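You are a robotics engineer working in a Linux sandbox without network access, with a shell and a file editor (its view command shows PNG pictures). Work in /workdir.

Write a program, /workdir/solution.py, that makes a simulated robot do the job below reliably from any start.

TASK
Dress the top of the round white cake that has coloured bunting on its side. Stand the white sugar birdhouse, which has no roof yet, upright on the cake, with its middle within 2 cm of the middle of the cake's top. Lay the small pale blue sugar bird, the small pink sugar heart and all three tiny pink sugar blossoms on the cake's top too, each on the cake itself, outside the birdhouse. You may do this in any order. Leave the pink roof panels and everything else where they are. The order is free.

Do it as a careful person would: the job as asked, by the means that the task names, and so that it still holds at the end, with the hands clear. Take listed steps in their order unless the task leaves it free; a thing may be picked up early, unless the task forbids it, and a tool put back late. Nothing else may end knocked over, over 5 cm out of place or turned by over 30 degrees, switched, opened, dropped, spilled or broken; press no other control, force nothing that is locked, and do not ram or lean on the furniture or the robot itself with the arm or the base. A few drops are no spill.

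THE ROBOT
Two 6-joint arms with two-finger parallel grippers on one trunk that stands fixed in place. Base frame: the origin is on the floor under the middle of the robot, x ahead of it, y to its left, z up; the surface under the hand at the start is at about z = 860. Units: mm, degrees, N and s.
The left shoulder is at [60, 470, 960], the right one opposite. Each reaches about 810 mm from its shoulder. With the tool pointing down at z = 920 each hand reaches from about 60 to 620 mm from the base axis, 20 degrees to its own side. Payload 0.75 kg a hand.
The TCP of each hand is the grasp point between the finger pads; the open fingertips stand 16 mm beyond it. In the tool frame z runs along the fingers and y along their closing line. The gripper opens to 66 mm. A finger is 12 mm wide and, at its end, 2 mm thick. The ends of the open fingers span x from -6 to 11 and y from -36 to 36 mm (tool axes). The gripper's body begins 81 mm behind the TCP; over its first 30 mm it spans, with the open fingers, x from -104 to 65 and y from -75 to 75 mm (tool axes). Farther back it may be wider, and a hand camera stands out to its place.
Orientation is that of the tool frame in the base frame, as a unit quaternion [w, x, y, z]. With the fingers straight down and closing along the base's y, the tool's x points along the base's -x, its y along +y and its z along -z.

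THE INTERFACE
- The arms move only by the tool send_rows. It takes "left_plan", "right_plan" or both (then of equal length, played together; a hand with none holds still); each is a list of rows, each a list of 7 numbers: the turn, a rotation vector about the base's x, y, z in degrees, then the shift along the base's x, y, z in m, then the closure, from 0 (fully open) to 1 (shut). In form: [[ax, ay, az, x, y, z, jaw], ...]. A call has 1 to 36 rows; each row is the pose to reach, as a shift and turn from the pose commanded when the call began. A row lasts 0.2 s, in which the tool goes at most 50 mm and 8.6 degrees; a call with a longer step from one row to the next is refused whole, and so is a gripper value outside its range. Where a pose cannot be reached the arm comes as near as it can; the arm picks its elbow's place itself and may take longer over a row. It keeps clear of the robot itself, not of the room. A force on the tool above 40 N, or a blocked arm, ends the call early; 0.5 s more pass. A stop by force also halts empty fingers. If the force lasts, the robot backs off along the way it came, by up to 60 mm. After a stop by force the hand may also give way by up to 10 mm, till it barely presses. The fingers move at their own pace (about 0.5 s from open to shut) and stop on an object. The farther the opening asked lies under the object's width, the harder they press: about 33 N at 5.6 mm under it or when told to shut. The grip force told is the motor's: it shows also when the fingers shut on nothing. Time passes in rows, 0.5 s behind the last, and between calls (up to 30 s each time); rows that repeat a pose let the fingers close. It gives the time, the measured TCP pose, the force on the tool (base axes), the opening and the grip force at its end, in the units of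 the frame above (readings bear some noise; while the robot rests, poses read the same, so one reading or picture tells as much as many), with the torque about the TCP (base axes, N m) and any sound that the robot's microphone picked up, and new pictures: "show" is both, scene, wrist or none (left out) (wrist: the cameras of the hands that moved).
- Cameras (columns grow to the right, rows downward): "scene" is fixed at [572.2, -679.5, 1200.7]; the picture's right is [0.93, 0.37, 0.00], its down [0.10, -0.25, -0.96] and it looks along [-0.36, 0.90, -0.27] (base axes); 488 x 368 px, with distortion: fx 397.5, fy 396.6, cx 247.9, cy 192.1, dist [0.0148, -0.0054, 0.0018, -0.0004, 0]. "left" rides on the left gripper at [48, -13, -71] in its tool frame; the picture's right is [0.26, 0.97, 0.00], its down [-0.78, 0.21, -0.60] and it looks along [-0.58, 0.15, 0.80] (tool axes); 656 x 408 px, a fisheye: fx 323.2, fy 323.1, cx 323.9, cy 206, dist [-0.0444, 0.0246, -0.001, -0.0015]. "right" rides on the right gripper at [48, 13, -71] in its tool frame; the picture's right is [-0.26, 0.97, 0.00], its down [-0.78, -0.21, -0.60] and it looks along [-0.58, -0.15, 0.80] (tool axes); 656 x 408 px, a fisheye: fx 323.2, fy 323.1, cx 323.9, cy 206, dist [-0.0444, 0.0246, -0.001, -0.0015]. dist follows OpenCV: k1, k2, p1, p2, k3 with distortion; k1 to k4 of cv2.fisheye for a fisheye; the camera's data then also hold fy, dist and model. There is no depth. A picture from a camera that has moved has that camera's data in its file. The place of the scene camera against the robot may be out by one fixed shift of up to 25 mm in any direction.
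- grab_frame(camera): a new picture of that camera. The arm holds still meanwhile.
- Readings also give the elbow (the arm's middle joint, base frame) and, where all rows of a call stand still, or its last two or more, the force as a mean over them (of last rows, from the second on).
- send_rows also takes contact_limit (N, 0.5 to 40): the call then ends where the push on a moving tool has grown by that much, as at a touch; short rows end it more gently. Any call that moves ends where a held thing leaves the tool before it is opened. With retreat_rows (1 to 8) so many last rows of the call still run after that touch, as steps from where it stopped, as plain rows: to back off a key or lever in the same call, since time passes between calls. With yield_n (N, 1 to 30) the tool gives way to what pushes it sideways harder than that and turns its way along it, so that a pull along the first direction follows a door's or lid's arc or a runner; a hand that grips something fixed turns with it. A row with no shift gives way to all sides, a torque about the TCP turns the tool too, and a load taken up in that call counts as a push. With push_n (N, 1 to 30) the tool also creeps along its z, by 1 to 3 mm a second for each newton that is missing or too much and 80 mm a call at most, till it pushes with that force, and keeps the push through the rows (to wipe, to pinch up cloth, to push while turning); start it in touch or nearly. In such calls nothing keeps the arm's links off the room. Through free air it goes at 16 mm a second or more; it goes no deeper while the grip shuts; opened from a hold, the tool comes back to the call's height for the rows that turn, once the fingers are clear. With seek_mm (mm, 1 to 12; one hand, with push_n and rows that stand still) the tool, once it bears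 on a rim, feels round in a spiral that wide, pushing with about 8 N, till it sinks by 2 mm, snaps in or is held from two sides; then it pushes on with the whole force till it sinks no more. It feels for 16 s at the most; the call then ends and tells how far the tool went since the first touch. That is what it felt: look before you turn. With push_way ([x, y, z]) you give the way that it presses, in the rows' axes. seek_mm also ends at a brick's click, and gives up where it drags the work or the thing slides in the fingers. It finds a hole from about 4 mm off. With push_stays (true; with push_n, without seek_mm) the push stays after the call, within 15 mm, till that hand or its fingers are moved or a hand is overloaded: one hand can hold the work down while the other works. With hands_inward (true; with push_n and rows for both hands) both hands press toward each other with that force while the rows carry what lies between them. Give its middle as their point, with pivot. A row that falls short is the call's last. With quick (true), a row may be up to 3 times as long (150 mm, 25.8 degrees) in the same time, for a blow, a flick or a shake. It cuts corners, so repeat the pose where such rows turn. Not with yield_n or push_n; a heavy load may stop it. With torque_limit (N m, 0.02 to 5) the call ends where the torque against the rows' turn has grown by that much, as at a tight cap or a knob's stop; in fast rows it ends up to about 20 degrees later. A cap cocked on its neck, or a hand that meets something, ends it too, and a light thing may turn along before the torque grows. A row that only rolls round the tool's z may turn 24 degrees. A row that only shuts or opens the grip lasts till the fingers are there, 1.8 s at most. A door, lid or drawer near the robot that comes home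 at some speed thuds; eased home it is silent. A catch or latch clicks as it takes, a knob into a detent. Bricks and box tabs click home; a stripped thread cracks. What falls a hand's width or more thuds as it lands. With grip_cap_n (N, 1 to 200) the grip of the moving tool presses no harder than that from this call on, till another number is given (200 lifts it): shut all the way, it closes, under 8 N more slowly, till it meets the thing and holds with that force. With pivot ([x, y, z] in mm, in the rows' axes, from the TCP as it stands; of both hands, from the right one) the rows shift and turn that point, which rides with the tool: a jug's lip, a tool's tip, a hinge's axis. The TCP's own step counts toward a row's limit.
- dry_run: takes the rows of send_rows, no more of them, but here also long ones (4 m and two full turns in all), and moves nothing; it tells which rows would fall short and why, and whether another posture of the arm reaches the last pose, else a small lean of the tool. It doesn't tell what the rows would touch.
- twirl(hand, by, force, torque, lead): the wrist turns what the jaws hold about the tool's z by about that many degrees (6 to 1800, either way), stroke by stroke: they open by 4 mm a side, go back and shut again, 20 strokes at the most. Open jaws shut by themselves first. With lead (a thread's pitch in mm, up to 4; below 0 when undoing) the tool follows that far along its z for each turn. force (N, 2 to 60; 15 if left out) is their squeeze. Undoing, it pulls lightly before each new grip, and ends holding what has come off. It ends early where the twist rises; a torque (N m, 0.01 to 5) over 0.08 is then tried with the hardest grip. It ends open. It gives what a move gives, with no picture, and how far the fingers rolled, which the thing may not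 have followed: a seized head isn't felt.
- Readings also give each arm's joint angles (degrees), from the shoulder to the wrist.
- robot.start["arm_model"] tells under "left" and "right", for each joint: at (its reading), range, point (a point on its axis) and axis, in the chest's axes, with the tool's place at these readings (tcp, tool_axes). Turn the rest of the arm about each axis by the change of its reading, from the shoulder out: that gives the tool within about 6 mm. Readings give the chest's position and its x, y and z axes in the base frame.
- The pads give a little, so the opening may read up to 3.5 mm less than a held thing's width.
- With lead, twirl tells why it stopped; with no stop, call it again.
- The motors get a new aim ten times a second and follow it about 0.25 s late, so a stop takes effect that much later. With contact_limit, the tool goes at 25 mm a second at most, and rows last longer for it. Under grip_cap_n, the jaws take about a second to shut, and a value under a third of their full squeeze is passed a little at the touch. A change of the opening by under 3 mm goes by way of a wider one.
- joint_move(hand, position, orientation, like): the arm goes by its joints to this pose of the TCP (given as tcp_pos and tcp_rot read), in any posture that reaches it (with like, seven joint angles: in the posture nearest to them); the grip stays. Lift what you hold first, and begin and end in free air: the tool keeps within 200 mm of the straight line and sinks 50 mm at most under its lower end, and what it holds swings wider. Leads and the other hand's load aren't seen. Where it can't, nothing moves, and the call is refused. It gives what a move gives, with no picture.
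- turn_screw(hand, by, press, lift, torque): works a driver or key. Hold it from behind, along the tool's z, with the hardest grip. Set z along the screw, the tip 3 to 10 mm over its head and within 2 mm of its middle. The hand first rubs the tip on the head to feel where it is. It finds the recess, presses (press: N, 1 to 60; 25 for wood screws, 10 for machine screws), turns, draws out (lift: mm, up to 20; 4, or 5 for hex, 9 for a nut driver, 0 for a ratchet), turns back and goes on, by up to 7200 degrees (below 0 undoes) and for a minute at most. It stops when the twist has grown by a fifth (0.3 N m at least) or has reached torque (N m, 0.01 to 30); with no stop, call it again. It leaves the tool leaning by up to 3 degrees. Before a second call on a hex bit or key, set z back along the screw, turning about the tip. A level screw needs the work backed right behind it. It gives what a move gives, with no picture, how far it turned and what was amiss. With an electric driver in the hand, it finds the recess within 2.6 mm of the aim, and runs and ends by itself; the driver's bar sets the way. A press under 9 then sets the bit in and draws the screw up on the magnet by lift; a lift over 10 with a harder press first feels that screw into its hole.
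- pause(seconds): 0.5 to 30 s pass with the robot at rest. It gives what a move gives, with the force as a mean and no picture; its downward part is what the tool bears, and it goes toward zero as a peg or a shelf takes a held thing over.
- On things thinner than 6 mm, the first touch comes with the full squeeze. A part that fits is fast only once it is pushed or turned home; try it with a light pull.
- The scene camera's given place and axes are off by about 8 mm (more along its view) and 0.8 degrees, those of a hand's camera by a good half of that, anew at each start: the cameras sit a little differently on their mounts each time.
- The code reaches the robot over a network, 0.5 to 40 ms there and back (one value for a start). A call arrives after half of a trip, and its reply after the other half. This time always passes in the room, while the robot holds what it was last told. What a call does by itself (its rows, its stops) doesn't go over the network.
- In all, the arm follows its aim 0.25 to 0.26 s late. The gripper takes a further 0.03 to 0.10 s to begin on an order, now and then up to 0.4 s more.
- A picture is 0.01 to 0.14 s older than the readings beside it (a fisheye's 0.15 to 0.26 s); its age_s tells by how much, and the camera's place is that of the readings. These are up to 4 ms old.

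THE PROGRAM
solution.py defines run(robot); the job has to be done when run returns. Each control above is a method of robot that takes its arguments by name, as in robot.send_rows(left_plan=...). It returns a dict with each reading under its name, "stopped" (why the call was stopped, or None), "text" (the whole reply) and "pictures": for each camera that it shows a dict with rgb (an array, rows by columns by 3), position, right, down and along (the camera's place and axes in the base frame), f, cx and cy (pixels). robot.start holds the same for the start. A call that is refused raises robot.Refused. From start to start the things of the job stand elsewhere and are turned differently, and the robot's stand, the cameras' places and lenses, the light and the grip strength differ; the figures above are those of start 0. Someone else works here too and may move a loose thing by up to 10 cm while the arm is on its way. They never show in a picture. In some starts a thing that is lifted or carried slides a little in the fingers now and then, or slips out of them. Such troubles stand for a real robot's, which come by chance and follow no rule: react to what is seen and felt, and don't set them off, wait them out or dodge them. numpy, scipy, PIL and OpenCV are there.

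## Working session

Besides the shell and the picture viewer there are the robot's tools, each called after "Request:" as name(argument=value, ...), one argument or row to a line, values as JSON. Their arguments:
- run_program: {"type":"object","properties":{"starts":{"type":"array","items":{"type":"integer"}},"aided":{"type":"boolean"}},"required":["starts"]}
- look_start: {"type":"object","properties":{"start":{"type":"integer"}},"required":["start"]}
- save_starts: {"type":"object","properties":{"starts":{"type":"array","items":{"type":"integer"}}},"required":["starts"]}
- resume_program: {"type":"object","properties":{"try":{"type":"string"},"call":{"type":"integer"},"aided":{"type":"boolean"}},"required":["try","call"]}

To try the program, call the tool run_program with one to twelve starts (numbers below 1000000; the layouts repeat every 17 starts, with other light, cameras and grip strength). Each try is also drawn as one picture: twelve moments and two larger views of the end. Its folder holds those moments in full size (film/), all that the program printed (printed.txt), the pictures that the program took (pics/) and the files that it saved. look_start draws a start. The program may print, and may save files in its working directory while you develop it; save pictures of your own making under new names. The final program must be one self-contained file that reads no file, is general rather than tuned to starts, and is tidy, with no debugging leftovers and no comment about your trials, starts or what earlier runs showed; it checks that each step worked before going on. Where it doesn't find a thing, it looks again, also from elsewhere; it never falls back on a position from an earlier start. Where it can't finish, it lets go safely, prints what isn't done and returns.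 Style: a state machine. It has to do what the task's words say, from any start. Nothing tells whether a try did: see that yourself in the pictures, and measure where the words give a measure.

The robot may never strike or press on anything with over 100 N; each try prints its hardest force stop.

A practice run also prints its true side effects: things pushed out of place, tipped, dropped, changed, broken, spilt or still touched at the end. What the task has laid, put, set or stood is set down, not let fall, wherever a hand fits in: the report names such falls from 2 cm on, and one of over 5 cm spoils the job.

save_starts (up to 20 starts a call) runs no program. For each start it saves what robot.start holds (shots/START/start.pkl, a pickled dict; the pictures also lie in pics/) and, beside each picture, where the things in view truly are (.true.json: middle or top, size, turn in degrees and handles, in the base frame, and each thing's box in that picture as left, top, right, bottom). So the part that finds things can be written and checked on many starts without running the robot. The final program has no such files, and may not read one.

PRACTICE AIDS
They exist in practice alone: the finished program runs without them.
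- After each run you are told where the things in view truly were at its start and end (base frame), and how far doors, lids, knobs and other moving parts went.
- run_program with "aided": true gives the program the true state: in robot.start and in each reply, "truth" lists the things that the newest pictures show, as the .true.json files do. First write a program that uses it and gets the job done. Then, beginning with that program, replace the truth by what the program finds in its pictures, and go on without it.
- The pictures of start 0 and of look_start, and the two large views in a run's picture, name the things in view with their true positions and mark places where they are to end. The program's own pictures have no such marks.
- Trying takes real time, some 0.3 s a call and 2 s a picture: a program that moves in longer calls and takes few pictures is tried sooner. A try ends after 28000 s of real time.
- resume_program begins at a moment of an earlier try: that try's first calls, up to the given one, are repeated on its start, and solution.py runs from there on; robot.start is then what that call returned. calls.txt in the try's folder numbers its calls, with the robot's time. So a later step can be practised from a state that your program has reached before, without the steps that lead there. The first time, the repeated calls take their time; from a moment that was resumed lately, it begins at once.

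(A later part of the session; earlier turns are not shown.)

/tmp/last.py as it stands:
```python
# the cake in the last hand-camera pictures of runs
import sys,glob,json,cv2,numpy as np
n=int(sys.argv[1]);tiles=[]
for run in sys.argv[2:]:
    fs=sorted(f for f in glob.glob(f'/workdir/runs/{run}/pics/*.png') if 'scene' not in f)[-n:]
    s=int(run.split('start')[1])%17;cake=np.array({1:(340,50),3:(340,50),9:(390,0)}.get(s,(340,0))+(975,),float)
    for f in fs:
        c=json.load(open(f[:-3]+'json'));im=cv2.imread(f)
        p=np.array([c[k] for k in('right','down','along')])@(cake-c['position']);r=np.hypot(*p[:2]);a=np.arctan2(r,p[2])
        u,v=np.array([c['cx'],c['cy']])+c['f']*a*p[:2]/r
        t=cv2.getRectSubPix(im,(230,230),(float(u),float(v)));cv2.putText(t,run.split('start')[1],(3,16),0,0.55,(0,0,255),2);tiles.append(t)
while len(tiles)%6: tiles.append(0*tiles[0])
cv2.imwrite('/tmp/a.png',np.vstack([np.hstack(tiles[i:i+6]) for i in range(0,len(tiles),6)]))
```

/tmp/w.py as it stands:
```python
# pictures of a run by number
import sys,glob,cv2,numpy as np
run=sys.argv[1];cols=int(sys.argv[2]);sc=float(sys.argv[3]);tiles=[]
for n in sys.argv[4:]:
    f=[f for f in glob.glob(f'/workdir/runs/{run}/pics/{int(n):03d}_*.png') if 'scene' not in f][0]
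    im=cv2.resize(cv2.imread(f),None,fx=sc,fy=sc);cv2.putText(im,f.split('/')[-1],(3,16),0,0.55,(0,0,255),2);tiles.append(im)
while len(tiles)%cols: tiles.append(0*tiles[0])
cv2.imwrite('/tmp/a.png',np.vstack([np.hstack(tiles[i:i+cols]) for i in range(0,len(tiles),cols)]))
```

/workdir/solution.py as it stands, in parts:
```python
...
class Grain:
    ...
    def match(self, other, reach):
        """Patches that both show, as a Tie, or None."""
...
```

Request:
run_program(
  starts=[551957,46393,762408,434586,67668,878659,504070,439174,476004,410251,217911,906629],
)

```text
start 551957: the program ran to its end; ended at 347 s after 158 calls; force stops 0; side effects: none; picture: runs/044_start551957/film.png
truly, at the start (base frame, mm): sugar bird middle [363.0, 326.0, 862.0], turned 58.0 degrees; display cake top top [340.0, 50.0, 960.0], turned -90.0 degrees; sugar blossom middle [235.0, -180.0, 862.0], turned 166.0 degrees; sugar blossom middle [296.0, -180.0, 862.0], turned -172.0 degrees; sugar blossom middle [409.0, 167.0, 862.0], turned 37.0 degrees; sugar heart middle [332.0, 160.0, 861.0], turned 104.0 degrees; sugar birdhouse middle [387.0, -236.0, 905.0], turned 0.0 degrees; display cake middle [340.0, 50.0, 910.0], turned -90.0 degrees
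truly, at the end (base frame, mm): sugar bird middle [296.0, 57.0, 962.0], turned -75.0 degrees; display cake top top [341.0, 50.0, 960.0], turned -90.0 degrees; sugar blossom middle [316.0, 6.0, 962.0], turned 168.0 degrees; sugar blossom middle [382.0, 42.0, 962.0], turned -155.0 degrees; sugar blossom middle [319.0, 95.0, 962.0], turned 44.0 degrees; sugar heart middle [377.0, 11.0, 961.0], turned 163.0 degrees; sugar birdhouse middle [341.0, 51.0, 1005.0], turned 66.0 degrees
truly, parts that move: plunger button slides from 0 (shut) to 5 (open) mm: -0 at the start, -0 to -0 on the way, -0 at the end; turntable plate turns from 0 (shut) to 360 (open) degrees: -0 at the start, -0 to -0 on the way, -0 at the end
The cake is dressed.

start 46393: the program ran to its end; ended at 358 s after 158 calls; force stops 0; side effects: none; picture: runs/044_start46393/film.png
truly, at the start (base frame, mm): sugar bird middle [503.0, 207.0, 862.0], turned 102.0 degrees; display cake top top [340.0, 0.0, 960.0], turned -90.0 degrees; sugar blossom middle [403.0, 236.0, 862.0], turned 31.0 degrees; sugar heart middle [427.0, 162.0, 861.0], turned -27.0 degrees; sugar birdhouse middle [329.0, -240.0, 905.0], turned 0.0 degrees; display cake middle [340.0, 0.0, 910.0], turned -90.0 degrees
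truly, at the end (base frame, mm): sugar bird middle [306.0, 27.0, 962.0], turned -74.0 degrees; display cake top top [340.0, 0.0, 960.0], turned -90.0 degrees; sugar blossom middle [312.0, -42.0, 962.0], turned 23.0 degrees; sugar blossom middle [389.0, 1.0, 962.0], turned 12.0 degrees; sugar heart middle [364.0, 45.0, 961.0], turned -76.0 degrees; sugar birdhouse middle [342.0, 2.0, 1005.0], turned 61.0 degrees
truly, parts that move: plunger button slides from 0 (shut) to 5 (open) mm: -0 at the start, -0 to -0 on the way, -0 at the end; turntable plate turns from 0 (shut) to 360 (open) degrees: -0 at the start, -0 to -0 on the way, -0 at the end
The cake is dressed.

start 762408: the program ran to its end; ended at 348 s after 158 calls; force stops 0; side effects: none; picture: runs/044_start762408/film.png
truly, at the start (base frame, mm): sugar bird middle [438.0, 193.0, 862.0], turned 88.0 degrees; display cake top top [390.0, 0.0, 960.0], turned -90.0 degrees; sugar blossom middle [402.0, -278.0, 862.0], turned -72.0 degrees; sugar blossom middle [467.0, -139.0, 862.0], turned 167.0 degrees; sugar heart middle [376.0, 179.0, 861.0], turned -33.0 degrees; sugar birdhouse middle [547.0, -100.0, 905.0], turned 0.0 degrees; display cake middle [390.0, 0.0, 910.0], turned -90.0 degrees
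truly, at the end (base frame, mm): sugar bird middle [357.0, 32.0, 962.0], turned -77.0 degrees; display cake top top [390.0, 0.0, 960.0], turned -90.0 degrees; sugar blossom middle [364.0, -43.0, 962.0], turned -49.0 degrees; sugar blossom middle [412.0, 44.0, 962.0], turned -80.0 degrees; sugar heart middle [340.0, 3.0, 961.0], turned -35.0 degrees; sugar birdhouse middle [390.0, -1.0, 1005.0], turned 90.0 degrees
truly, parts that move: turntable plate turns from 0 (shut) to 360 (open) degrees: -0 at the start, -0 to -0 on the way, -0 at the end; plunger button slides from 0 (shut) to 5 (open) mm: -0 at the start, -0 to -0 on the way, -0 at the end
The cake is dressed.

start 434586: the program ran to its end; ended at 524 s after 226 calls; force stops 0; side effects: none; picture: runs/044_start434586/film.png
truly, at the start (base frame, mm): sugar bird middle [371.0, 112.0, 862.0], turned 34.0 degrees; display cake top top [340.0, 0.0, 960.0], turned -90.0 degrees; sugar blossom middle [339.0, -292.0, 862.0], turned -123.0 degrees; sugar blossom middle [400.0, -252.0, 862.0], turned -149.0 degrees; sugar blossom middle [477.0, 128.0, 862.0], turned -152.0 degrees; sugar heart middle [403.0, 150.0, 861.0], turned 62.0 degrees; sugar birdhouse middle [451.0, -305.0, 905.0], turned 0.0 degrees; display cake middle [340.0, 0.0, 910.0], turned -90.0 degrees
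truly, at the end (base frame, mm): sugar bird middle [386.0, 10.0, 962.0], turned 124.0 degrees; display cake top top [340.0, 0.0, 960.0], turned -90.0 degrees; sugar blossom middle [377.0, -27.0, 962.0], turned -67.0 degrees; sugar blossom middle [292.0, 10.0, 962.0], turned -148.0 degrees; sugar heart middle [317.0, 42.0, 961.0], turned 3.0 degrees; sugar birdhouse middle [342.0, 4.0, 1005.0], turned 71.0 degrees
truly, parts that move: plunger button slides from 0 (shut) to 5 (open) mm: -0 at the start, -0 to -0 on the way, -0 at the end; turntable plate turns from 0 (shut) to 360 (open) degrees: -0 at the start, -0 to -0 on the way, -0 at the end
take: the bird has left the fingers
take: the fingers missed the bird
The cake is dressed.

start 67668: the program ran to its end; ended at 372 s after 161 calls; force stops 0; side effects: none; picture: runs/044_start67668/film.png
truly, at the start (base frame, mm): sugar bird middle [468.0, 149.0, 862.0], turned 22.0 degrees; display cake top top [340.0, 0.0, 960.0], turned -90.0 degrees; sugar blossom middle [329.0, 150.0, 862.0], turned 31.0 degrees; sugar heart middle [299.0, 281.0, 861.0], turned -85.0 degrees; sugar birdhouse middle [441.0, -259.0, 905.0], turned 0.0 degrees; display cake middle [340.0, 0.0, 910.0], turned -90.0 degrees
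truly, at the end (base frame, mm): sugar bird middle [303.0, 27.0, 962.0], turned -75.0 degrees; display cake top top [340.0, 0.0, 960.0], turned -90.0 degrees; sugar blossom middle [362.0, -44.0, 962.0], turned 100.0 degrees; sugar blossom middle [314.0, -44.0, 962.0], turned 167.0 degrees; sugar blossom middle [388.0, -4.0, 962.0], turned 11.0 degrees; sugar heart middle [366.0, 46.0, 961.0], turned -76.0 degrees; sugar birdhouse middle [342.0, -1.0, 1005.0], turned 55.0 degrees
truly, parts that move: turntable plate turns from 0 (shut) to 360 (open) degrees: -0 at the start, -0 to -0 on the way, -0 at the end
The cake is dressed.

start 878659: the program ran to its end; ended at 356 s after 156 calls; force stops 0; side effects: none; picture: runs/044_start878659/film.png
truly, at the start (base frame, mm): sugar bird middle [507.0, 89.0, 862.0], turned -56.0 degrees; display cake top top [340.0, 0.0, 960.0], turned -90.0 degrees; sugar blossom middle [465.0, -317.0, 862.0], turned 156.0 degrees; sugar blossom middle [290.0, 287.0, 862.0], turned -159.0 degrees; sugar heart middle [518.0, 207.0, 861.0], turned 90.0 degrees; sugar birdhouse middle [475.0, -194.0, 905.0], turned 0.0 degrees; display cake middle [340.0, 0.0, 910.0], turned -90.0 degrees; drying pad middle [635.0, 195.0, 869.0], turned -94.0 degrees; sugar disc middle [660.0, 197.0, 876.0], turned -90.0 degrees
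truly, at the end (base frame, mm): sugar bird middle [296.0, 16.0, 962.0], turned -78.0 degrees; display cake top top [339.0, 0.0, 960.0], turned -90.0 degrees; sugar blossom middle [312.0, -43.0, 962.0], turned 163.0 degrees; sugar blossom middle [387.0, 2.0, 962.0], turned -168.0 degrees; sugar heart middle [368.0, 46.0, 961.0], turned 36.0 degrees; sugar birdhouse middle [338.0, 1.0, 1005.0], turned 66.0 degrees
truly, parts that move: plunger button slides from 0 (shut) to 5 (open) mm: -0 at the start, -0 to -0 on the way, -0 at the end; turntable plate turns from 0 (shut) to 360 (open) degrees: -0 at the start, -0 to -0 on the way, -0 at the end
The cake is dressed.

start 504070: the program ran to its end; ended at 1471 s after 403 calls; force stops 0; side effects: sugar bird on the floor; sugar bird was dropped, not set down; sugar bird was let fall 87 cm into its place; picture: runs/044_start504070/film.png
truly, at the start (base frame, mm): sugar bird middle [465.0, 319.0, 862.0], turned 65.0 degrees; display cake top top [340.0, 50.0, 960.0], turned -90.0 degrees; sugar blossom middle [386.0, -229.0, 862.0], turned 106.0 degrees; sugar blossom middle [462.0, -161.0, 862.0], turned -64.0 degrees; sugar blossom middle [457.0, 284.0, 862.0], turned 14.0 degrees; sugar heart middle [346.0, 281.0, 861.0], turned -48.0 degrees; sugar birdhouse middle [374.0, -83.0, 905.0], turned 0.0 degrees; display cake middle [340.0, 50.0, 910.0], turned -90.0 degrees; drying pad middle [635.0, 245.0, 869.0], turned -94.0 degrees; sugar roof panel middle [642.0, -103.0, 877.0], turned -84.0 degrees
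truly, at the end (base frame, mm): sugar bird middle [312.0, 505.0, 2.0], turned -119.0 degrees; display cake top top [342.0, 50.0, 960.0], turned -90.0 degrees; sugar blossom middle [315.0, 10.0, 962.0], turned 113.0 degrees; sugar blossom middle [314.0, 93.0, 962.0], turned -4.0 degrees; sugar heart middle [290.0, 63.0, 961.0], turned -36.0 degrees; sugar birdhouse middle [341.0, 50.0, 1005.0], turned -121.0 degrees
truly, parts that move: plunger button slides from 0 (shut) to 5 (open) mm: -0 at the start, -0 to -0 on the way, -0 at the end; turntable plate turns from 0 (shut) to 360 (open) degrees: -0 at the start, -0 to -0 on the way, -0 at the end; kitchen scale tare button slides from 0 (shut) to 2 (open) mm: -0 at the start, -0 to -0 on the way, -0 at the end
carry: stopped in row 25 (left hand): the held thing left the tool; the commanded pose is now the measured one
Not done, or not seen done: bird

start 439174: the program ran to its end; ended at 402 s after 182 calls; force stops 0; side effects: none; picture: runs/044_start439174/film.png
truly, at the start (base frame, mm): sugar bird middle [510.0, 203.0, 862.0], turned 162.0 degrees; display cake top top [340.0, 0.0, 960.0], turned -90.0 degrees; sugar blossom middle [471.0, -271.0, 862.0], turned -32.0 degrees; sugar blossom middle [428.0, 307.0, 862.0], turned -81.0 degrees; sugar heart middle [434.0, 107.0, 861.0], turned -122.0 degrees; sugar birdhouse middle [481.0, -163.0, 905.0], turned 0.0 degrees; display cake middle [340.0, 0.0, 910.0], turned -90.0 degrees
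truly, at the end (base frame, mm): sugar bird middle [294.0, 21.0, 962.0], turned 125.0 degrees; display cake top top [340.0, 0.0, 960.0], turned -90.0 degrees; sugar blossom middle [315.0, -45.0, 962.0], turned -48.0 degrees; sugar blossom middle [388.0, 0.0, 962.0], turned -132.0 degrees; sugar heart middle [367.0, 47.0, 961.0], turned -76.0 degrees; sugar birdhouse middle [337.0, 2.0, 1005.0], turned 60.0 degrees
truly, parts that move: plunger button slides from 0 (shut) to 5 (open) mm: -0 at the start, -0 to -0 on the way, -0 at the end; turntable plate turns from 0 (shut) to 360 (open) degrees: -0 at the start, -0 to -0 on the way, -0 at the end; kitchen scale tare button slides from 0 (shut) to 2 (open) mm: -0 at the start, -0 to -0 on the way, -0 at the end
The cake is dressed.

start 476004: the program ran to its end; ended at 369 s after 158 calls; force stops 0; side effects: none; picture: runs/044_start476004/film.png
truly, at the start (base frame, mm): sugar bird middle [422.0, 124.0, 862.0], turned 33.0 degrees; display cake top top [340.0, 0.0, 960.0], turned -90.0 degrees; sugar blossom middle [301.0, -209.0, 862.0], turned 55.0 degrees; sugar blossom middle [512.0, 257.0, 862.0], turned -107.0 degrees; sugar heart middle [263.0, 134.0, 861.0], turned -84.0 degrees; sugar birdhouse middle [441.0, -316.0, 905.0], turned 0.0 degrees; display cake middle [340.0, 0.0, 910.0], turned -90.0 degrees; sugar perch middle [602.0, 245.0, 880.0], turned -90.0 degrees
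truly, at the end (base frame, mm): sugar bird middle [295.0, 19.0, 962.0], turned 141.0 degrees; sugar blossom middle [364.0, 44.0, 962.0], turned -153.0 degrees; sugar heart middle [390.0, -2.0, 961.0], turned -78.0 degrees; sugar birdhouse middle [343.0, 0.0, 1005.0], turned 61.0 degrees
truly, parts that move: plunger button slides from 0 (shut) to 5 (open) mm: -0 at the start, -0 to -0 on the way, -0 at the end; turntable plate turns from 0 (shut) to 360 (open) degrees: -0 at the start, -0 to -0 on the way, -0 at the end
The cake is dressed.

start 410251: the program ran to its end; ended at 397 s after 182 calls; force stops 0; side effects: none; picture: runs/044_start410251/film.png
truly, at the start (base frame, mm): sugar bird middle [423.0, 130.0, 862.0], turned -25.0 degrees; display cake top top [340.0, 0.0, 960.0], turned -90.0 degrees; sugar blossom middle [243.0, -71.0, 862.0], turned -93.0 degrees; sugar blossom middle [480.0, 241.0, 862.0], turned -19.0 degrees; sugar heart middle [259.0, 153.0, 861.0], turned -173.0 degrees; sugar birdhouse middle [459.0, -151.0, 905.0], turned 0.0 degrees; display cake middle [340.0, 0.0, 910.0], turned -90.0 degrees; sugar perch middle [602.0, 245.0, 880.0], turned -90.0 degrees
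truly, at the end (base frame, mm): sugar bird middle [297.0, 16.0, 962.0], turned -78.0 degrees; display cake top top [340.0, 0.0, 960.0], turned -91.0 degrees; sugar blossom middle [318.0, -45.0, 962.0], turned -135.0 degrees; sugar blossom middle [392.0, -1.0, 962.0], turned -60.0 degrees; sugar heart middle [366.0, 45.0, 961.0], turned 142.0 degrees; sugar birdhouse middle [337.0, 2.0, 1005.0], turned 61.0 degrees
truly, parts that move: plunger button slides from 0 (shut) to 5 (open) mm: -0 at the start, -0 to -0 on the way, -0 at the end; turntable plate turns from 0 (shut) to 360 (open) degrees: -0 at the start, -0 to -0 on the way, -0 at the end
The cake is dressed.

start 217911: the program ran to its end; ended at 361 s after 159 calls; force stops 0; side effects: none; picture: runs/044_start217911/film.png
truly, at the start (base frame, mm): sugar bird middle [441.0, 184.0, 862.0], turned 24.0 degrees; display cake top top [340.0, 0.0, 960.0], turned -90.0 degrees; sugar blossom middle [372.0, -265.0, 862.0], turned -46.0 degrees; sugar blossom middle [364.0, -200.0, 862.0], turned -43.0 degrees; sugar heart middle [384.0, 134.0, 861.0], turned -142.0 degrees; sugar birdhouse middle [401.0, -160.0, 905.0], turned 0.0 degrees; display cake middle [340.0, 0.0, 910.0], turned -90.0 degrees
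truly, at the end (base frame, mm): sugar bird middle [306.0, 27.0, 962.0], turned -74.0 degrees; display cake top top [340.0, 0.0, 960.0], turned -90.0 degrees; sugar blossom middle [313.0, -43.0, 962.0], turned -47.0 degrees; sugar blossom middle [371.0, -32.0, 962.0], turned -49.0 degrees; sugar blossom middle [363.0, 43.0, 962.0], turned 138.0 degrees; sugar heart middle [386.0, -1.0, 961.0], turned -82.0 degrees; sugar birdhouse middle [337.0, 1.0, 1005.0], turned 61.0 degrees
truly, parts that move: plunger button slides from 0 (shut) to 5 (open) mm: -0 at the start, -0 to -0 on the way, -0 at the end; turntable plate turns from 0 (shut) to 360 (open) degrees: -0 at the start, -0 to -0 on the way, -0 at the end
The cake is dressed.

start 906629: the program ran to its end; ended at 359 s after 163 calls; force stops 0; side effects: none; picture: runs/044_start906629/film.png
truly, at the start (base frame, mm): sugar bird middle [492.0, 254.0, 862.0], turned 4.0 degrees; display cake top top [340.0, 0.0, 960.0], turned -90.0 degrees; sugar blossom middle [428.0, -231.0, 862.0], turned -125.0 degrees; sugar blossom middle [255.0, -219.0, 862.0], turned 166.0 degrees; sugar blossom middle [345.0, 295.0, 862.0], turned 173.0 degrees; sugar heart middle [258.0, 172.0, 861.0], turned 99.0 degrees; sugar birdhouse middle [477.0, -70.0, 905.0], turned 0.0 degrees; display cake middle [340.0, 0.0, 910.0], turned -90.0 degrees; drying pad middle [635.0, 195.0, 869.0], turned -94.0 degrees; sugar disc middle [660.0, 197.0, 876.0], turned -90.0 degrees
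truly, at the end (base frame, mm): sugar bird middle [305.0, 23.0, 962.0], turned -74.0 degrees; display cake top top [340.0, 0.0, 960.0], turned -90.0 degrees; sugar blossom middle [315.0, -43.0, 962.0], turned 168.0 degrees; sugar blossom middle [391.0, 1.0, 962.0], turned 156.0 degrees; sugar heart middle [368.0, 44.0, 961.0], turned 14.0 degrees; sugar birdhouse middle [340.0, 1.0, 1005.0], turned 60.0 degrees
truly, parts that move: plunger button slides from 0 (shut) to 5 (open) mm: -0 at the start, -0 to -0 on the way, -0 at the end; turntable plate turns from 0 (shut) to 360 (open) degrees: -0 at the start, -0 to -0 on the way, -0 at the end
The cake is dressed.
```

```bash
cd /workdir && ls runs/044_start504070/pics | grep png | head -22 | tr '\n' ' '; sed -n 17,40p runs/044_start504070/calls.txt; N=$(ls runs/044_start504070/pics | grep png | sed -n '4,5p;14,17p' | cut -c1-3); python /tmp/w.py 044_start504070 3 0.9 $N; cp /tmp/a.png /tmp/b.png; python /tmp/last.py 2 $(ls runs | grep '^044_')
```

```text
000_left.png 000_right.png 000_scene.png 003_left.png 005_left.png 006_left.png 010_left.png 011_left.png 014_right.png 016_right.png 017_right.png 021_right.png 022_right.png 028_left.png 032_left.png 048_left.png 049_left.png 053_left.png 064_left.png 075_left.png 076_left.png 080_left.png 17 68.2 s joint_move
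18 69.0 s joint_move
19 73.9 s send_rows
20 75.6 s send_rows
21 76.6 s send_rows
22 80.1 s send_rows
23 81.3 s send_rows
24 82.1 s send_rows
25 82.8 s send_rows
26 84.0 s send_rows
27 84.9 s send_rows
28 88.9 s send_rows
29 89.8 s send_rows
30 91.2 s send_rows
31 96.7 s send_rows
32 98.1 s send_rows
33 99.0 s send_rows
34 99.8 s joint_move
35 101.7 s send_rows
36 106.0 s send_rows
37 110.0 s send_rows
38 111.0 s send_rows
39 114.5 s send_rows
40 115.7 s send_rows
```

View /tmp/b.png

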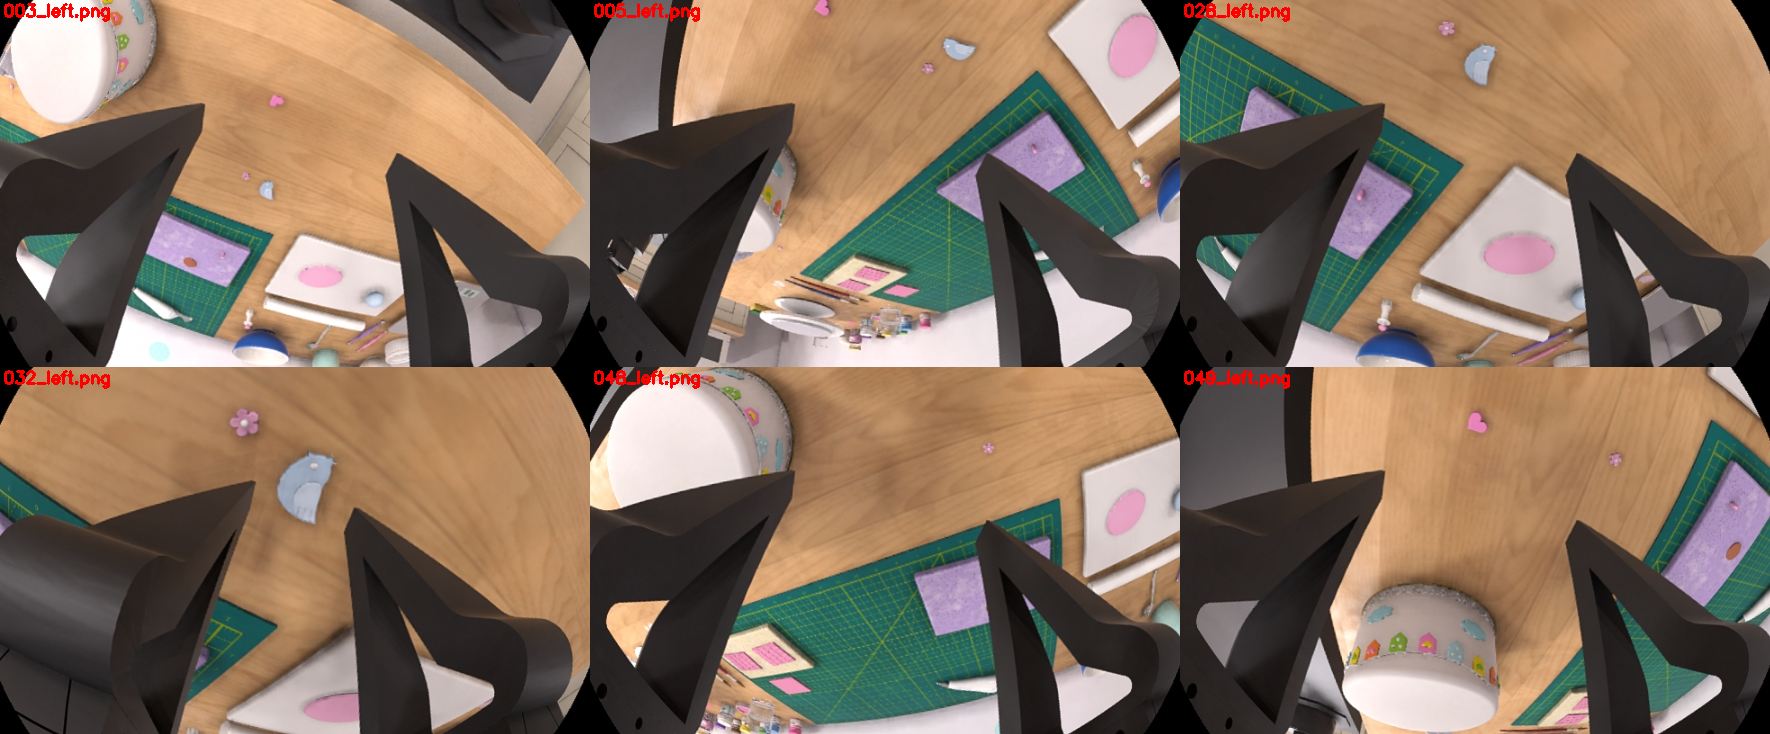

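View /tmp/a.png

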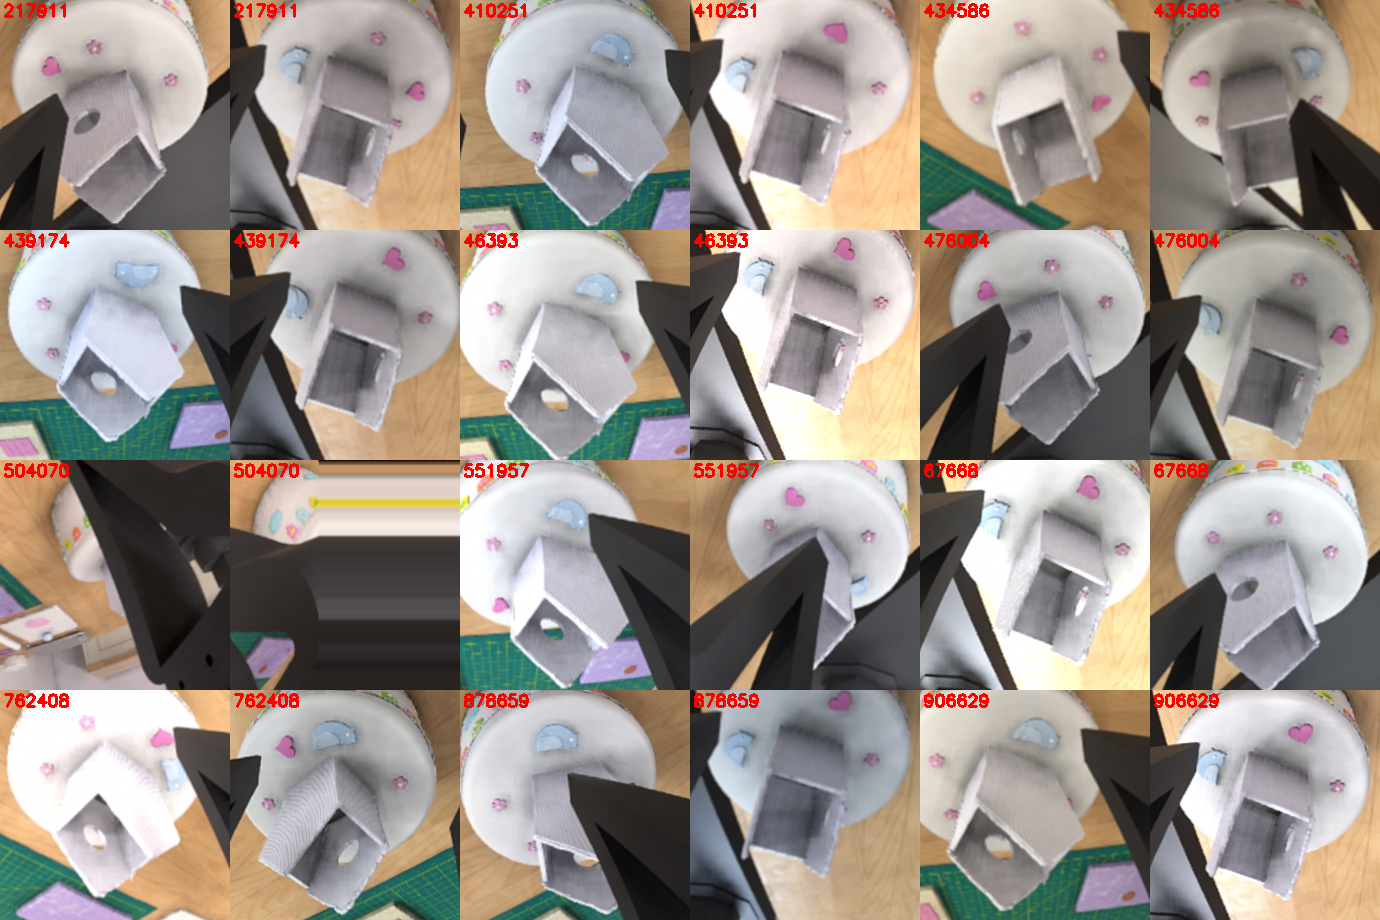

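Request:
run_program(
  starts=[591610,533013,177496,669245,840899,901009,97005,524318,376488,261173,767393,83147],
)

```text
start 591610: the program ran to its end; ended at 363 s after 157 calls; force stops 0; side effects: none; picture: runs/045_start591610/film.png
truly, at the start (base frame, mm): sugar bird middle [455.0, 281.0, 862.0], turned -100.0 degrees; display cake top top [340.0, 0.0, 960.0], turned -90.0 degrees; sugar blossom middle [281.0, -134.0, 862.0], turned -126.0 degrees; sugar blossom middle [413.0, -279.0, 862.0], turned -19.0 degrees; sugar blossom middle [401.0, 311.0, 862.0], turned -22.0 degrees; sugar heart middle [456.0, 87.0, 861.0], turned -51.0 degrees; sugar birdhouse middle [355.0, -233.0, 905.0], turned 0.0 degrees; display cake middle [340.0, 0.0, 910.0], turned -90.0 degrees; sugar roof panel middle [642.0, -153.0, 877.0], turned -84.0 degrees
truly, at the end (base frame, mm): sugar bird middle [302.0, 32.0, 962.0], turned 105.0 degrees; sugar blossom middle [319.0, -44.0, 962.0], turned -117.0 degrees; sugar blossom middle [388.0, 0.0, 962.0], turned -61.0 degrees; sugar heart middle [368.0, 47.0, 961.0], turned -75.0 degrees; sugar birdhouse middle [343.0, -1.0, 1005.0], turned 60.0 degrees
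truly, parts that move: plunger button slides from 0 (shut) to 5 (open) mm: -0 at the start, -0 to -0 on the way, -0 at the end; turntable plate turns from 0 (shut) to 360 (open) degrees: -0 at the start, -0 to -0 on the way, -0 at the end; kitchen scale tare button slides from 0 (shut) to 2 (open) mm: -0 at the start, -0 to -0 on the way, -0 at the end
The cake is dressed.

start 533013: the program ran to its end; ended at 425 s after 183 calls; force stops 0; side effects: sugar heart tipped; picture: runs/045_start533013/film.png
truly, at the start (base frame, mm): sugar bird middle [509.0, 169.0, 862.0], turned -61.0 degrees; display cake top top [340.0, 0.0, 960.0], turned -90.0 degrees; sugar blossom middle [341.0, -126.0, 862.0], turned 95.0 degrees; sugar blossom middle [322.0, -290.0, 862.0], turned 120.0 degrees; sugar blossom middle [460.0, 130.0, 862.0], turned 143.0 degrees; sugar heart middle [477.0, 234.0, 861.0], turned 116.0 degrees; sugar birdhouse middle [433.0, -136.0, 905.0], turned 0.0 degrees; display cake middle [340.0, 0.0, 910.0], turned -90.0 degrees
truly, at the end (base frame, mm): sugar bird middle [302.0, 27.0, 962.0], turned -74.0 degrees; display cake top top [340.0, 0.0, 960.0], turned -90.0 degrees; sugar blossom middle [372.0, -33.0, 962.0], turned 96.0 degrees; sugar blossom middle [317.0, -45.0, 962.0], turned 152.0 degrees; sugar blossom middle [364.0, 44.0, 962.0], turned 80.0 degrees; sugar heart middle [389.0, -1.0, 961.0], turned -102.0 degrees; sugar birdhouse middle [338.0, 2.0, 1005.0], turned 65.0 degrees
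truly, parts that move: plunger button slides from 0 (shut) to 5 (open) mm: -0 at the start, -0 to -0 on the way, -0 at the end; turntable plate turns from 0 (shut) to 360 (open) degrees: -0 at the start, -0 to -0 on the way, -0 at the end
carry: stopped in row 22 (left hand): the held thing left the tool; the commanded pose is now the measured one
align: the blossom isn't under the hand
The cake is dressed.

start 177496: the program ran to its end; ended at 359 s after 158 calls; force stops 0; side effects: none; picture: runs/045_start177496/film.png
truly, at the start (base frame, mm): sugar bird middle [482.0, 270.0, 862.0], turned -18.0 degrees; display cake top top [340.0, 0.0, 960.0], turned -90.0 degrees; sugar blossom middle [368.0, -287.0, 862.0], turned -130.0 degrees; sugar blossom middle [331.0, -202.0, 862.0], turned 30.0 degrees; sugar blossom middle [405.0, 233.0, 862.0], turned -115.0 degrees; sugar heart middle [371.0, 257.0, 861.0], turned 145.0 degrees; sugar birdhouse middle [422.0, -307.0, 905.0], turned 0.0 degrees; display cake middle [340.0, 0.0, 910.0], turned -90.0 degrees
truly, at the end (base frame, mm): sugar bird middle [300.0, 20.0, 962.0], turned -75.0 degrees; display cake top top [340.0, 0.0, 960.0], turned -90.0 degrees; sugar blossom middle [372.0, -35.0, 962.0], turned -69.0 degrees; sugar blossom middle [314.0, -44.0, 962.0], turned 80.0 degrees; sugar blossom middle [389.0, -2.0, 962.0], turned -133.0 degrees; sugar heart middle [367.0, 42.0, 961.0], turned 15.0 degrees; sugar birdhouse middle [334.0, 1.0, 1005.0], turned 60.0 degrees
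truly, parts that move: plunger button slides from 0 (shut) to 5 (open) mm: -0 at the start, -0 to -0 on the way, -0 at the end; turntable plate turns from 0 (shut) to 360 (open) degrees: -0 at the start, -0 to -0 on the way, -0 at the end
The cake is dressed.

start 669245: the program ran to its end; ended at 361 s after 161 calls; force stops 0; side effects: none; picture: runs/045_start669245/film.png
truly, at the start (base frame, mm): sugar bird middle [475.0, 78.0, 862.0], turned -77.0 degrees; display cake top top [340.0, 0.0, 960.0], turned -90.0 degrees; sugar blossom middle [381.0, -176.0, 862.0], turned 124.0 degrees; sugar blossom middle [370.0, -233.0, 862.0], turned -135.0 degrees; sugar heart middle [262.0, 127.0, 861.0], turned -52.0 degrees; sugar birdhouse middle [435.0, -152.0, 905.0], turned 0.0 degrees; display cake middle [340.0, 0.0, 910.0], turned -90.0 degrees
truly, at the end (base frame, mm): sugar bird middle [298.0, 14.0, 962.0], turned -77.0 degrees; display cake top top [340.0, 0.0, 960.0], turned -90.0 degrees; sugar blossom middle [312.0, -42.0, 962.0], turned -120.0 degrees; sugar blossom middle [390.0, -2.0, 962.0], turned -54.0 degrees; sugar heart middle [364.0, 45.0, 961.0], turned -77.0 degrees; sugar birdhouse middle [341.0, 0.0, 1005.0], turned 59.0 degrees
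truly, parts that move: plunger button slides from 0 (shut) to 5 (open) mm: -0 at the start, -0 to -0 on the way, -0 at the end; turntable plate turns from 0 (shut) to 360 (open) degrees: -0 at the start, -0 to -0 on the way, -0 at the end
lower: stopped in row 1 (left hand): the held thing left the tool; the commanded pose is now the measured one
The cake is dressed.

start 840899: the program ran to its end; ended at 366 s after 160 calls; force stops 0; side effects: none; picture: runs/045_start840899/film.png
truly, at the start (base frame, mm): sugar bird middle [361.0, 203.0, 862.0], turned 71.0 degrees; display cake top top [340.0, 0.0, 960.0], turned -90.0 degrees; sugar blossom middle [509.0, 223.0, 862.0], turned -70.0 degrees; sugar heart middle [312.0, 205.0, 861.0], turned -156.0 degrees; sugar birdhouse middle [437.0, -265.0, 905.0], turned 0.0 degrees; display cake middle [340.0, 0.0, 910.0], turned -90.0 degrees; sugar perch middle [602.0, 245.0, 880.0], turned -90.0 degrees; sugar roof panel middle [642.0, -153.0, 877.0], turned -84.0 degrees
truly, at the end (base frame, mm): sugar bird middle [306.0, 28.0, 962.0], turned -74.0 degrees; display cake top top [340.0, 0.0, 960.0], turned -90.0 degrees; sugar blossom middle [363.0, -45.0, 962.0], turned 132.0 degrees; sugar blossom middle [314.0, -43.0, 962.0], turned 81.0 degrees; sugar blossom middle [389.0, -1.0, 962.0], turned -98.0 degrees; sugar heart middle [366.0, 44.0, 961.0], turned 16.0 degrees; sugar birdhouse middle [337.0, 3.0, 1005.0], turned 60.0 degrees
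truly, parts that move: plunger button slides from 0 (shut) to 5 (open) mm: -0 at the start, -0 to -0 on the way, -0 at the end; turntable plate turns from 0 (shut) to 360 (open) degrees: -0 at the start, -0 to -0 on the way, -0 at the end
The cake is dressed.

start 901009: the program ran to its end; ended at 349 s after 155 calls; force stops 0; side effects: none; picture: runs/045_start901009/film.png
truly, at the start (base frame, mm): sugar bird middle [438.0, 194.0, 862.0], turned 88.0 degrees; display cake top top [390.0, 0.0, 960.0], turned -90.0 degrees; sugar blossom middle [402.0, -278.0, 862.0], turned -72.0 degrees; sugar blossom middle [505.0, 139.0, 862.0], turned -20.0 degrees; sugar heart middle [376.0, 179.0, 861.0], turned -33.0 degrees; sugar birdhouse middle [547.0, -99.0, 905.0], turned 0.0 degrees; display cake middle [390.0, 0.0, 910.0], turned -90.0 degrees
truly, at the end (base frame, mm): sugar bird middle [358.0, 36.0, 962.0], turned -76.0 degrees; display cake top top [389.0, 0.0, 960.0], turned -90.0 degrees; sugar blossom middle [364.0, -42.0, 962.0], turned -49.0 degrees; sugar blossom middle [412.0, 46.0, 962.0], turned -80.0 degrees; sugar heart middle [337.0, 5.0, 961.0], turned -37.0 degrees; sugar birdhouse middle [391.0, 2.0, 1005.0], turned 66.0 degrees
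truly, parts that move: turntable plate turns from 0 (shut) to 360 (open) degrees: -0 at the start, -0 to -0 on the way, -0 at the end; plunger button slides from 0 (shut) to 5 (open) mm: -0 at the start, -0 to -0 on the way, -0 at the end
The cake is dressed.

start 97005: the program ran to its end; ended at 366 s after 158 calls; force stops 0; side effects: none; picture: runs/045_start97005/film.png
truly, at the start (base frame, mm): sugar bird middle [464.0, 319.0, 862.0], turned 65.0 degrees; display cake top top [340.0, 50.0, 960.0], turned -90.0 degrees; sugar blossom middle [386.0, -229.0, 862.0], turned 106.0 degrees; sugar blossom middle [462.0, -161.0, 862.0], turned -64.0 degrees; sugar heart middle [346.0, 281.0, 861.0], turned -48.0 degrees; sugar birdhouse middle [374.0, -83.0, 905.0], turned 0.0 degrees; display cake middle [340.0, 50.0, 910.0], turned -90.0 degrees; display board middle [655.0, -535.0, 937.0], turned -90.0 degrees; turntable plate middle [655.0, -535.0, 925.0], turned to -0.0 degrees (shut 0.0, open 360.0); drying pad middle [635.0, 245.0, 869.0], turned -94.0 degrees
truly, at the end (base frame, mm): sugar bird middle [297.0, 58.0, 962.0], turned -75.0 degrees; display cake top top [341.0, 50.0, 960.0], turned -90.0 degrees; sugar blossom middle [364.0, 8.0, 962.0], turned 133.0 degrees; sugar blossom middle [316.0, 5.0, 962.0], turned -84.0 degrees; sugar blossom middle [389.0, 52.0, 962.0], turned -25.0 degrees; sugar heart middle [317.0, 96.0, 961.0], turned -89.0 degrees; sugar birdhouse middle [340.0, 56.0, 1005.0], turned -125.0 degrees
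truly, parts that move: turntable plate turns from 0 (shut) to 360 (open) degrees: -0 at the start, -0 to -0 on the way, -0 at the end; plunger button slides from 0 (shut) to 5 (open) mm: -0 at the start, -0 to -0 on the way, -0 at the end
The cake is dressed.

start 524318: the program ran to its end; ended at 486 s after 210 calls; force stops 0; side effects: none; picture: runs/045_start524318/film.png
truly, at the start (base frame, mm): sugar bird middle [422.0, 124.0, 862.0], turned 33.0 degrees; display cake top top [340.0, 0.0, 960.0], turned -90.0 degrees; sugar blossom middle [301.0, -209.0, 862.0], turned 55.0 degrees; sugar blossom middle [512.0, 257.0, 862.0], turned -107.0 degrees; sugar heart middle [263.0, 134.0, 861.0], turned -84.0 degrees; sugar birdhouse middle [441.0, -316.0, 905.0], turned 0.0 degrees; display cake middle [340.0, 0.0, 910.0], turned -90.0 degrees; sugar roof panel middle [642.0, -153.0, 877.0], turned -84.0 degrees; drying pad middle [645.0, -195.0, 869.0], turned -87.0 degrees; sugar roof panel middle [648.0, -237.0, 877.0], turned -93.0 degrees; sugar perch middle [602.0, 245.0, 880.0], turned -90.0 degrees
truly, at the end (base frame, mm): sugar bird middle [389.0, -15.0, 962.0], turned -157.0 degrees; display cake top top [341.0, 1.0, 960.0], turned -91.0 degrees; sugar blossom middle [365.0, -44.0, 962.0], turned 59.0 degrees; sugar blossom middle [319.0, -43.0, 962.0], turned 151.0 degrees; sugar blossom middle [292.0, 2.0, 962.0], turned -152.0 degrees; sugar heart middle [306.0, 34.0, 961.0], turned -86.0 degrees; sugar birdhouse middle [339.0, 4.0, 1005.0], turned 65.0 degrees
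truly, parts that move: plunger button slides from 0 (shut) to 5 (open) mm: -0 at the start, -0 to -0 on the way, -0 at the end; turntable plate turns from 0 (shut) to 360 (open) degrees: -0 at the start, -0 to -0 on the way, -0 at the end
take: the fingers missed the bird
take: the fingers missed the bird
The cake is dressed.

start 376488: the program ran to its end; ended at 351 s after 157 calls; force stops 0; side effects: none; picture: runs/045_start376488/film.png
truly, at the start (base frame, mm): sugar bird middle [475.0, 78.0, 862.0], turned -77.0 degrees; display cake top top [340.0, 0.0, 960.0], turned -90.0 degrees; sugar blossom middle [381.0, -176.0, 862.0], turned 124.0 degrees; sugar blossom middle [370.0, -233.0, 862.0], turned -135.0 degrees; sugar heart middle [262.0, 127.0, 861.0], turned -52.0 degrees; sugar birdhouse middle [435.0, -152.0, 905.0], turned 0.0 degrees; display cake middle [340.0, 0.0, 910.0], turned -90.0 degrees
truly, at the end (base frame, mm): sugar bird middle [300.0, 21.0, 962.0], turned -78.0 degrees; display cake top top [340.0, 0.0, 960.0], turned -90.0 degrees; sugar blossom middle [313.0, -42.0, 962.0], turned -120.0 degrees; sugar blossom middle [389.0, -2.0, 962.0], turned -60.0 degrees; sugar heart middle [365.0, 42.0, 961.0], turned -82.0 degrees; sugar birdhouse middle [338.0, 0.0, 1005.0], turned 56.0 degrees
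truly, parts that move: plunger button slides from 0 (shut) to 5 (open) mm: -0 at the start, -0 to -0 on the way, -0 at the end; turntable plate turns from 0 (shut) to 360 (open) degrees: -0 at the start, -0 to -0 on the way, -0 at the end
lower: stopped in row 1 (left hand): the held thing left the tool; the commanded pose is now the measured one
The cake is dressed.

start 261173: the program ran to its end; ended at 359 s after 166 calls; force stops 0; side effects: none; picture: runs/045_start261173/film.png
truly, at the start (base frame, mm): sugar bird middle [492.0, 254.0, 862.0], turned 4.0 degrees; display cake top top [340.0, 0.0, 960.0], turned -90.0 degrees; sugar blossom middle [428.0, -231.0, 862.0], turned -125.0 degrees; sugar blossom middle [255.0, -219.0, 862.0], turned 166.0 degrees; sugar blossom middle [345.0, 295.0, 862.0], turned 173.0 degrees; sugar heart middle [258.0, 172.0, 861.0], turned 99.0 degrees; sugar birdhouse middle [477.0, -70.0, 905.0], turned 0.0 degrees; display cake middle [340.0, 0.0, 910.0], turned -90.0 degrees; drying pad middle [635.0, 195.0, 869.0], turned -94.0 degrees; sugar disc middle [660.0, 197.0, 876.0], turned -90.0 degrees; gum paste sheet middle [590.0, 410.0, 872.0]
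truly, at the end (base frame, mm): sugar bird middle [307.0, 27.0, 962.0], turned -76.0 degrees; display cake top top [341.0, 0.0, 960.0], turned -90.0 degrees; sugar blossom middle [313.0, -42.0, 962.0], turned 168.0 degrees; sugar blossom middle [393.0, 0.0, 962.0], turned 156.0 degrees; sugar heart middle [367.0, 42.0, 961.0], turned 14.0 degrees; sugar birdhouse middle [343.0, 0.0, 1005.0], turned 54.0 degrees
truly, parts that move: plunger button slides from 0 (shut) to 5 (open) mm: -0 at the start, -0 to -0 on the way, -0 at the end; turntable plate turns from 0 (shut) to 360 (open) degrees: -0 at the start, -0 to -0 on the way, -0 at the end
The cake is dressed.

start 767393: the program ran to its end; ended at 399 s after 184 calls; force stops 0; side effects: none; picture: runs/045_start767393/film.png
truly, at the start (base frame, mm): sugar bird middle [510.0, 203.0, 862.0], turned 162.0 degrees; display cake top top [340.0, 0.0, 960.0], turned -90.0 degrees; sugar blossom middle [428.0, 307.0, 862.0], turned -81.0 degrees; sugar heart middle [434.0, 107.0, 861.0], turned -122.0 degrees; sugar birdhouse middle [481.0, -163.0, 905.0], turned 0.0 degrees; display cake middle [340.0, 0.0, 910.0], turned -90.0 degrees; sugar perch middle [602.0, 245.0, 880.0], turned -90.0 degrees; sugar roof panel middle [642.0, -153.0, 877.0], turned -84.0 degrees
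truly, at the end (base frame, mm): sugar bird middle [295.0, 21.0, 962.0], turned 124.0 degrees; display cake top top [340.0, 0.0, 960.0], turned -90.0 degrees; sugar blossom middle [314.0, -43.0, 962.0], turned -48.0 degrees; sugar blossom middle [391.0, 1.0, 962.0], turned -132.0 degrees; sugar heart middle [366.0, 47.0, 961.0], turned -76.0 degrees; sugar birdhouse middle [345.0, -4.0, 1005.0], turned 59.0 degrees
truly, parts that move: plunger button slides from 0 (shut) to 5 (open) mm: -0 at the start, -0 to -0 on the way, -0 at the end; turntable plate turns from 0 (shut) to 360 (open) degrees: -0 at the start, -0 to -0 on the way, -0 at the end
The cake is dressed.

start 83147: the program ran to its end; ended at 360 s after 158 calls; force stops 0; side effects: none; picture: runs/045_start83147/film.png
truly, at the start (base frame, mm): sugar bird middle [503.0, 207.0, 862.0], turned 102.0 degrees; display cake top top [340.0, 0.0, 960.0], turned -90.0 degrees; sugar blossom middle [454.0, -238.0, 862.0], turned 72.0 degrees; sugar blossom middle [373.0, -131.0, 862.0], turned 65.0 degrees; sugar blossom middle [403.0, 236.0, 862.0], turned 31.0 degrees; sugar heart middle [427.0, 162.0, 861.0], turned -27.0 degrees; sugar birdhouse middle [329.0, -240.0, 905.0], turned 0.0 degrees; display cake middle [340.0, 0.0, 910.0], turned -90.0 degrees
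truly, at the end (base frame, mm): sugar bird middle [306.0, 29.0, 962.0], turned -75.0 degrees; display cake top top [340.0, 0.0, 960.0], turned -90.0 degrees; sugar blossom middle [313.0, -42.0, 962.0], turned 24.0 degrees; sugar blossom middle [391.0, 1.0, 962.0], turned 11.0 degrees; sugar heart middle [363.0, 46.0, 961.0], turned -56.0 degrees; sugar birdhouse middle [341.0, 1.0, 1005.0], turned 60.0 degrees
truly, parts that move: plunger button slides from 0 (shut) to 5 (open) mm: -0 at the start, -0 to -0 on the way, -0 at the end; turntable plate turns from 0 (shut) to 360 (open) degrees: -0 at the start, -0 to -0 on the way, -0 at the end
The cake is dressed.
```

```bash
cd /workdir && cmp solution.py dev/solution_044.py && echo same && python /tmp/last.py 2 $(ls runs | grep '^045_')
```

```text
same
```

View /tmp/a.png

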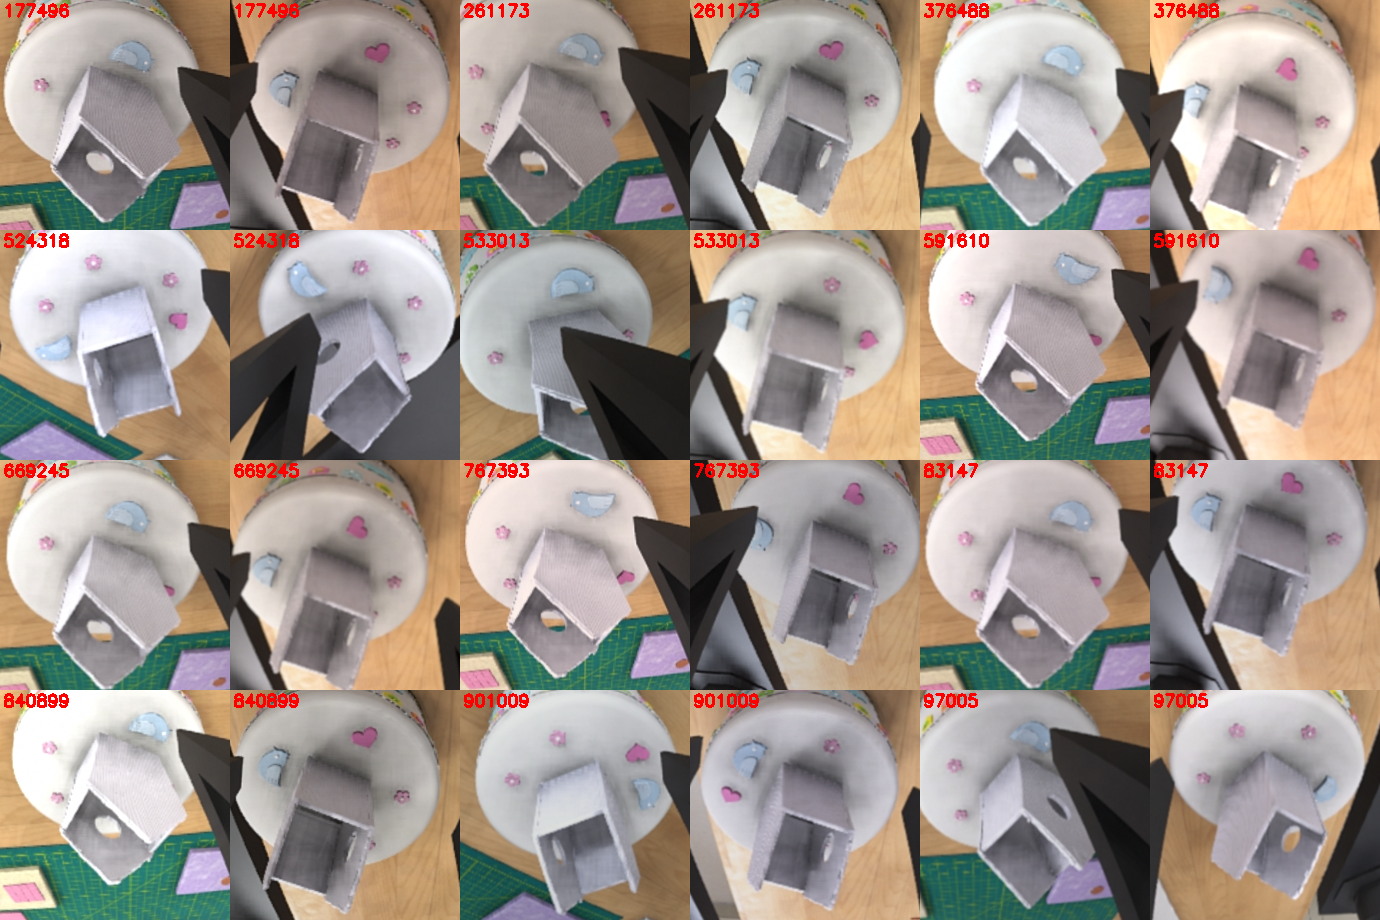

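```bash
cd /workdir && python /tmp/last.py 3 045_start261173 045_start591610 045_start669245 045_start83147 045_start376488 044_start906629 044_start878659 045_start533013; python - <<'E'
import ast,re
s=open('solution.py').read();ast.parse(s)
print([l for l in s.splitlines() if re.match(r'(import|from) ',l)]);print('open(' in s,'imread' in s,'DBG' in s,'truth' in s)
E
```

```text
['import copy', 'import functools', 'import itertools', 'from collections import Counter', 'from dataclasses import dataclass', 'import cv2', 'import numpy as np', 'from scipy.ndimage import map_coordinates', 'from scipy.optimize import least_squares', 'from scipy.spatial.transform import Rotation']
False False False False
```

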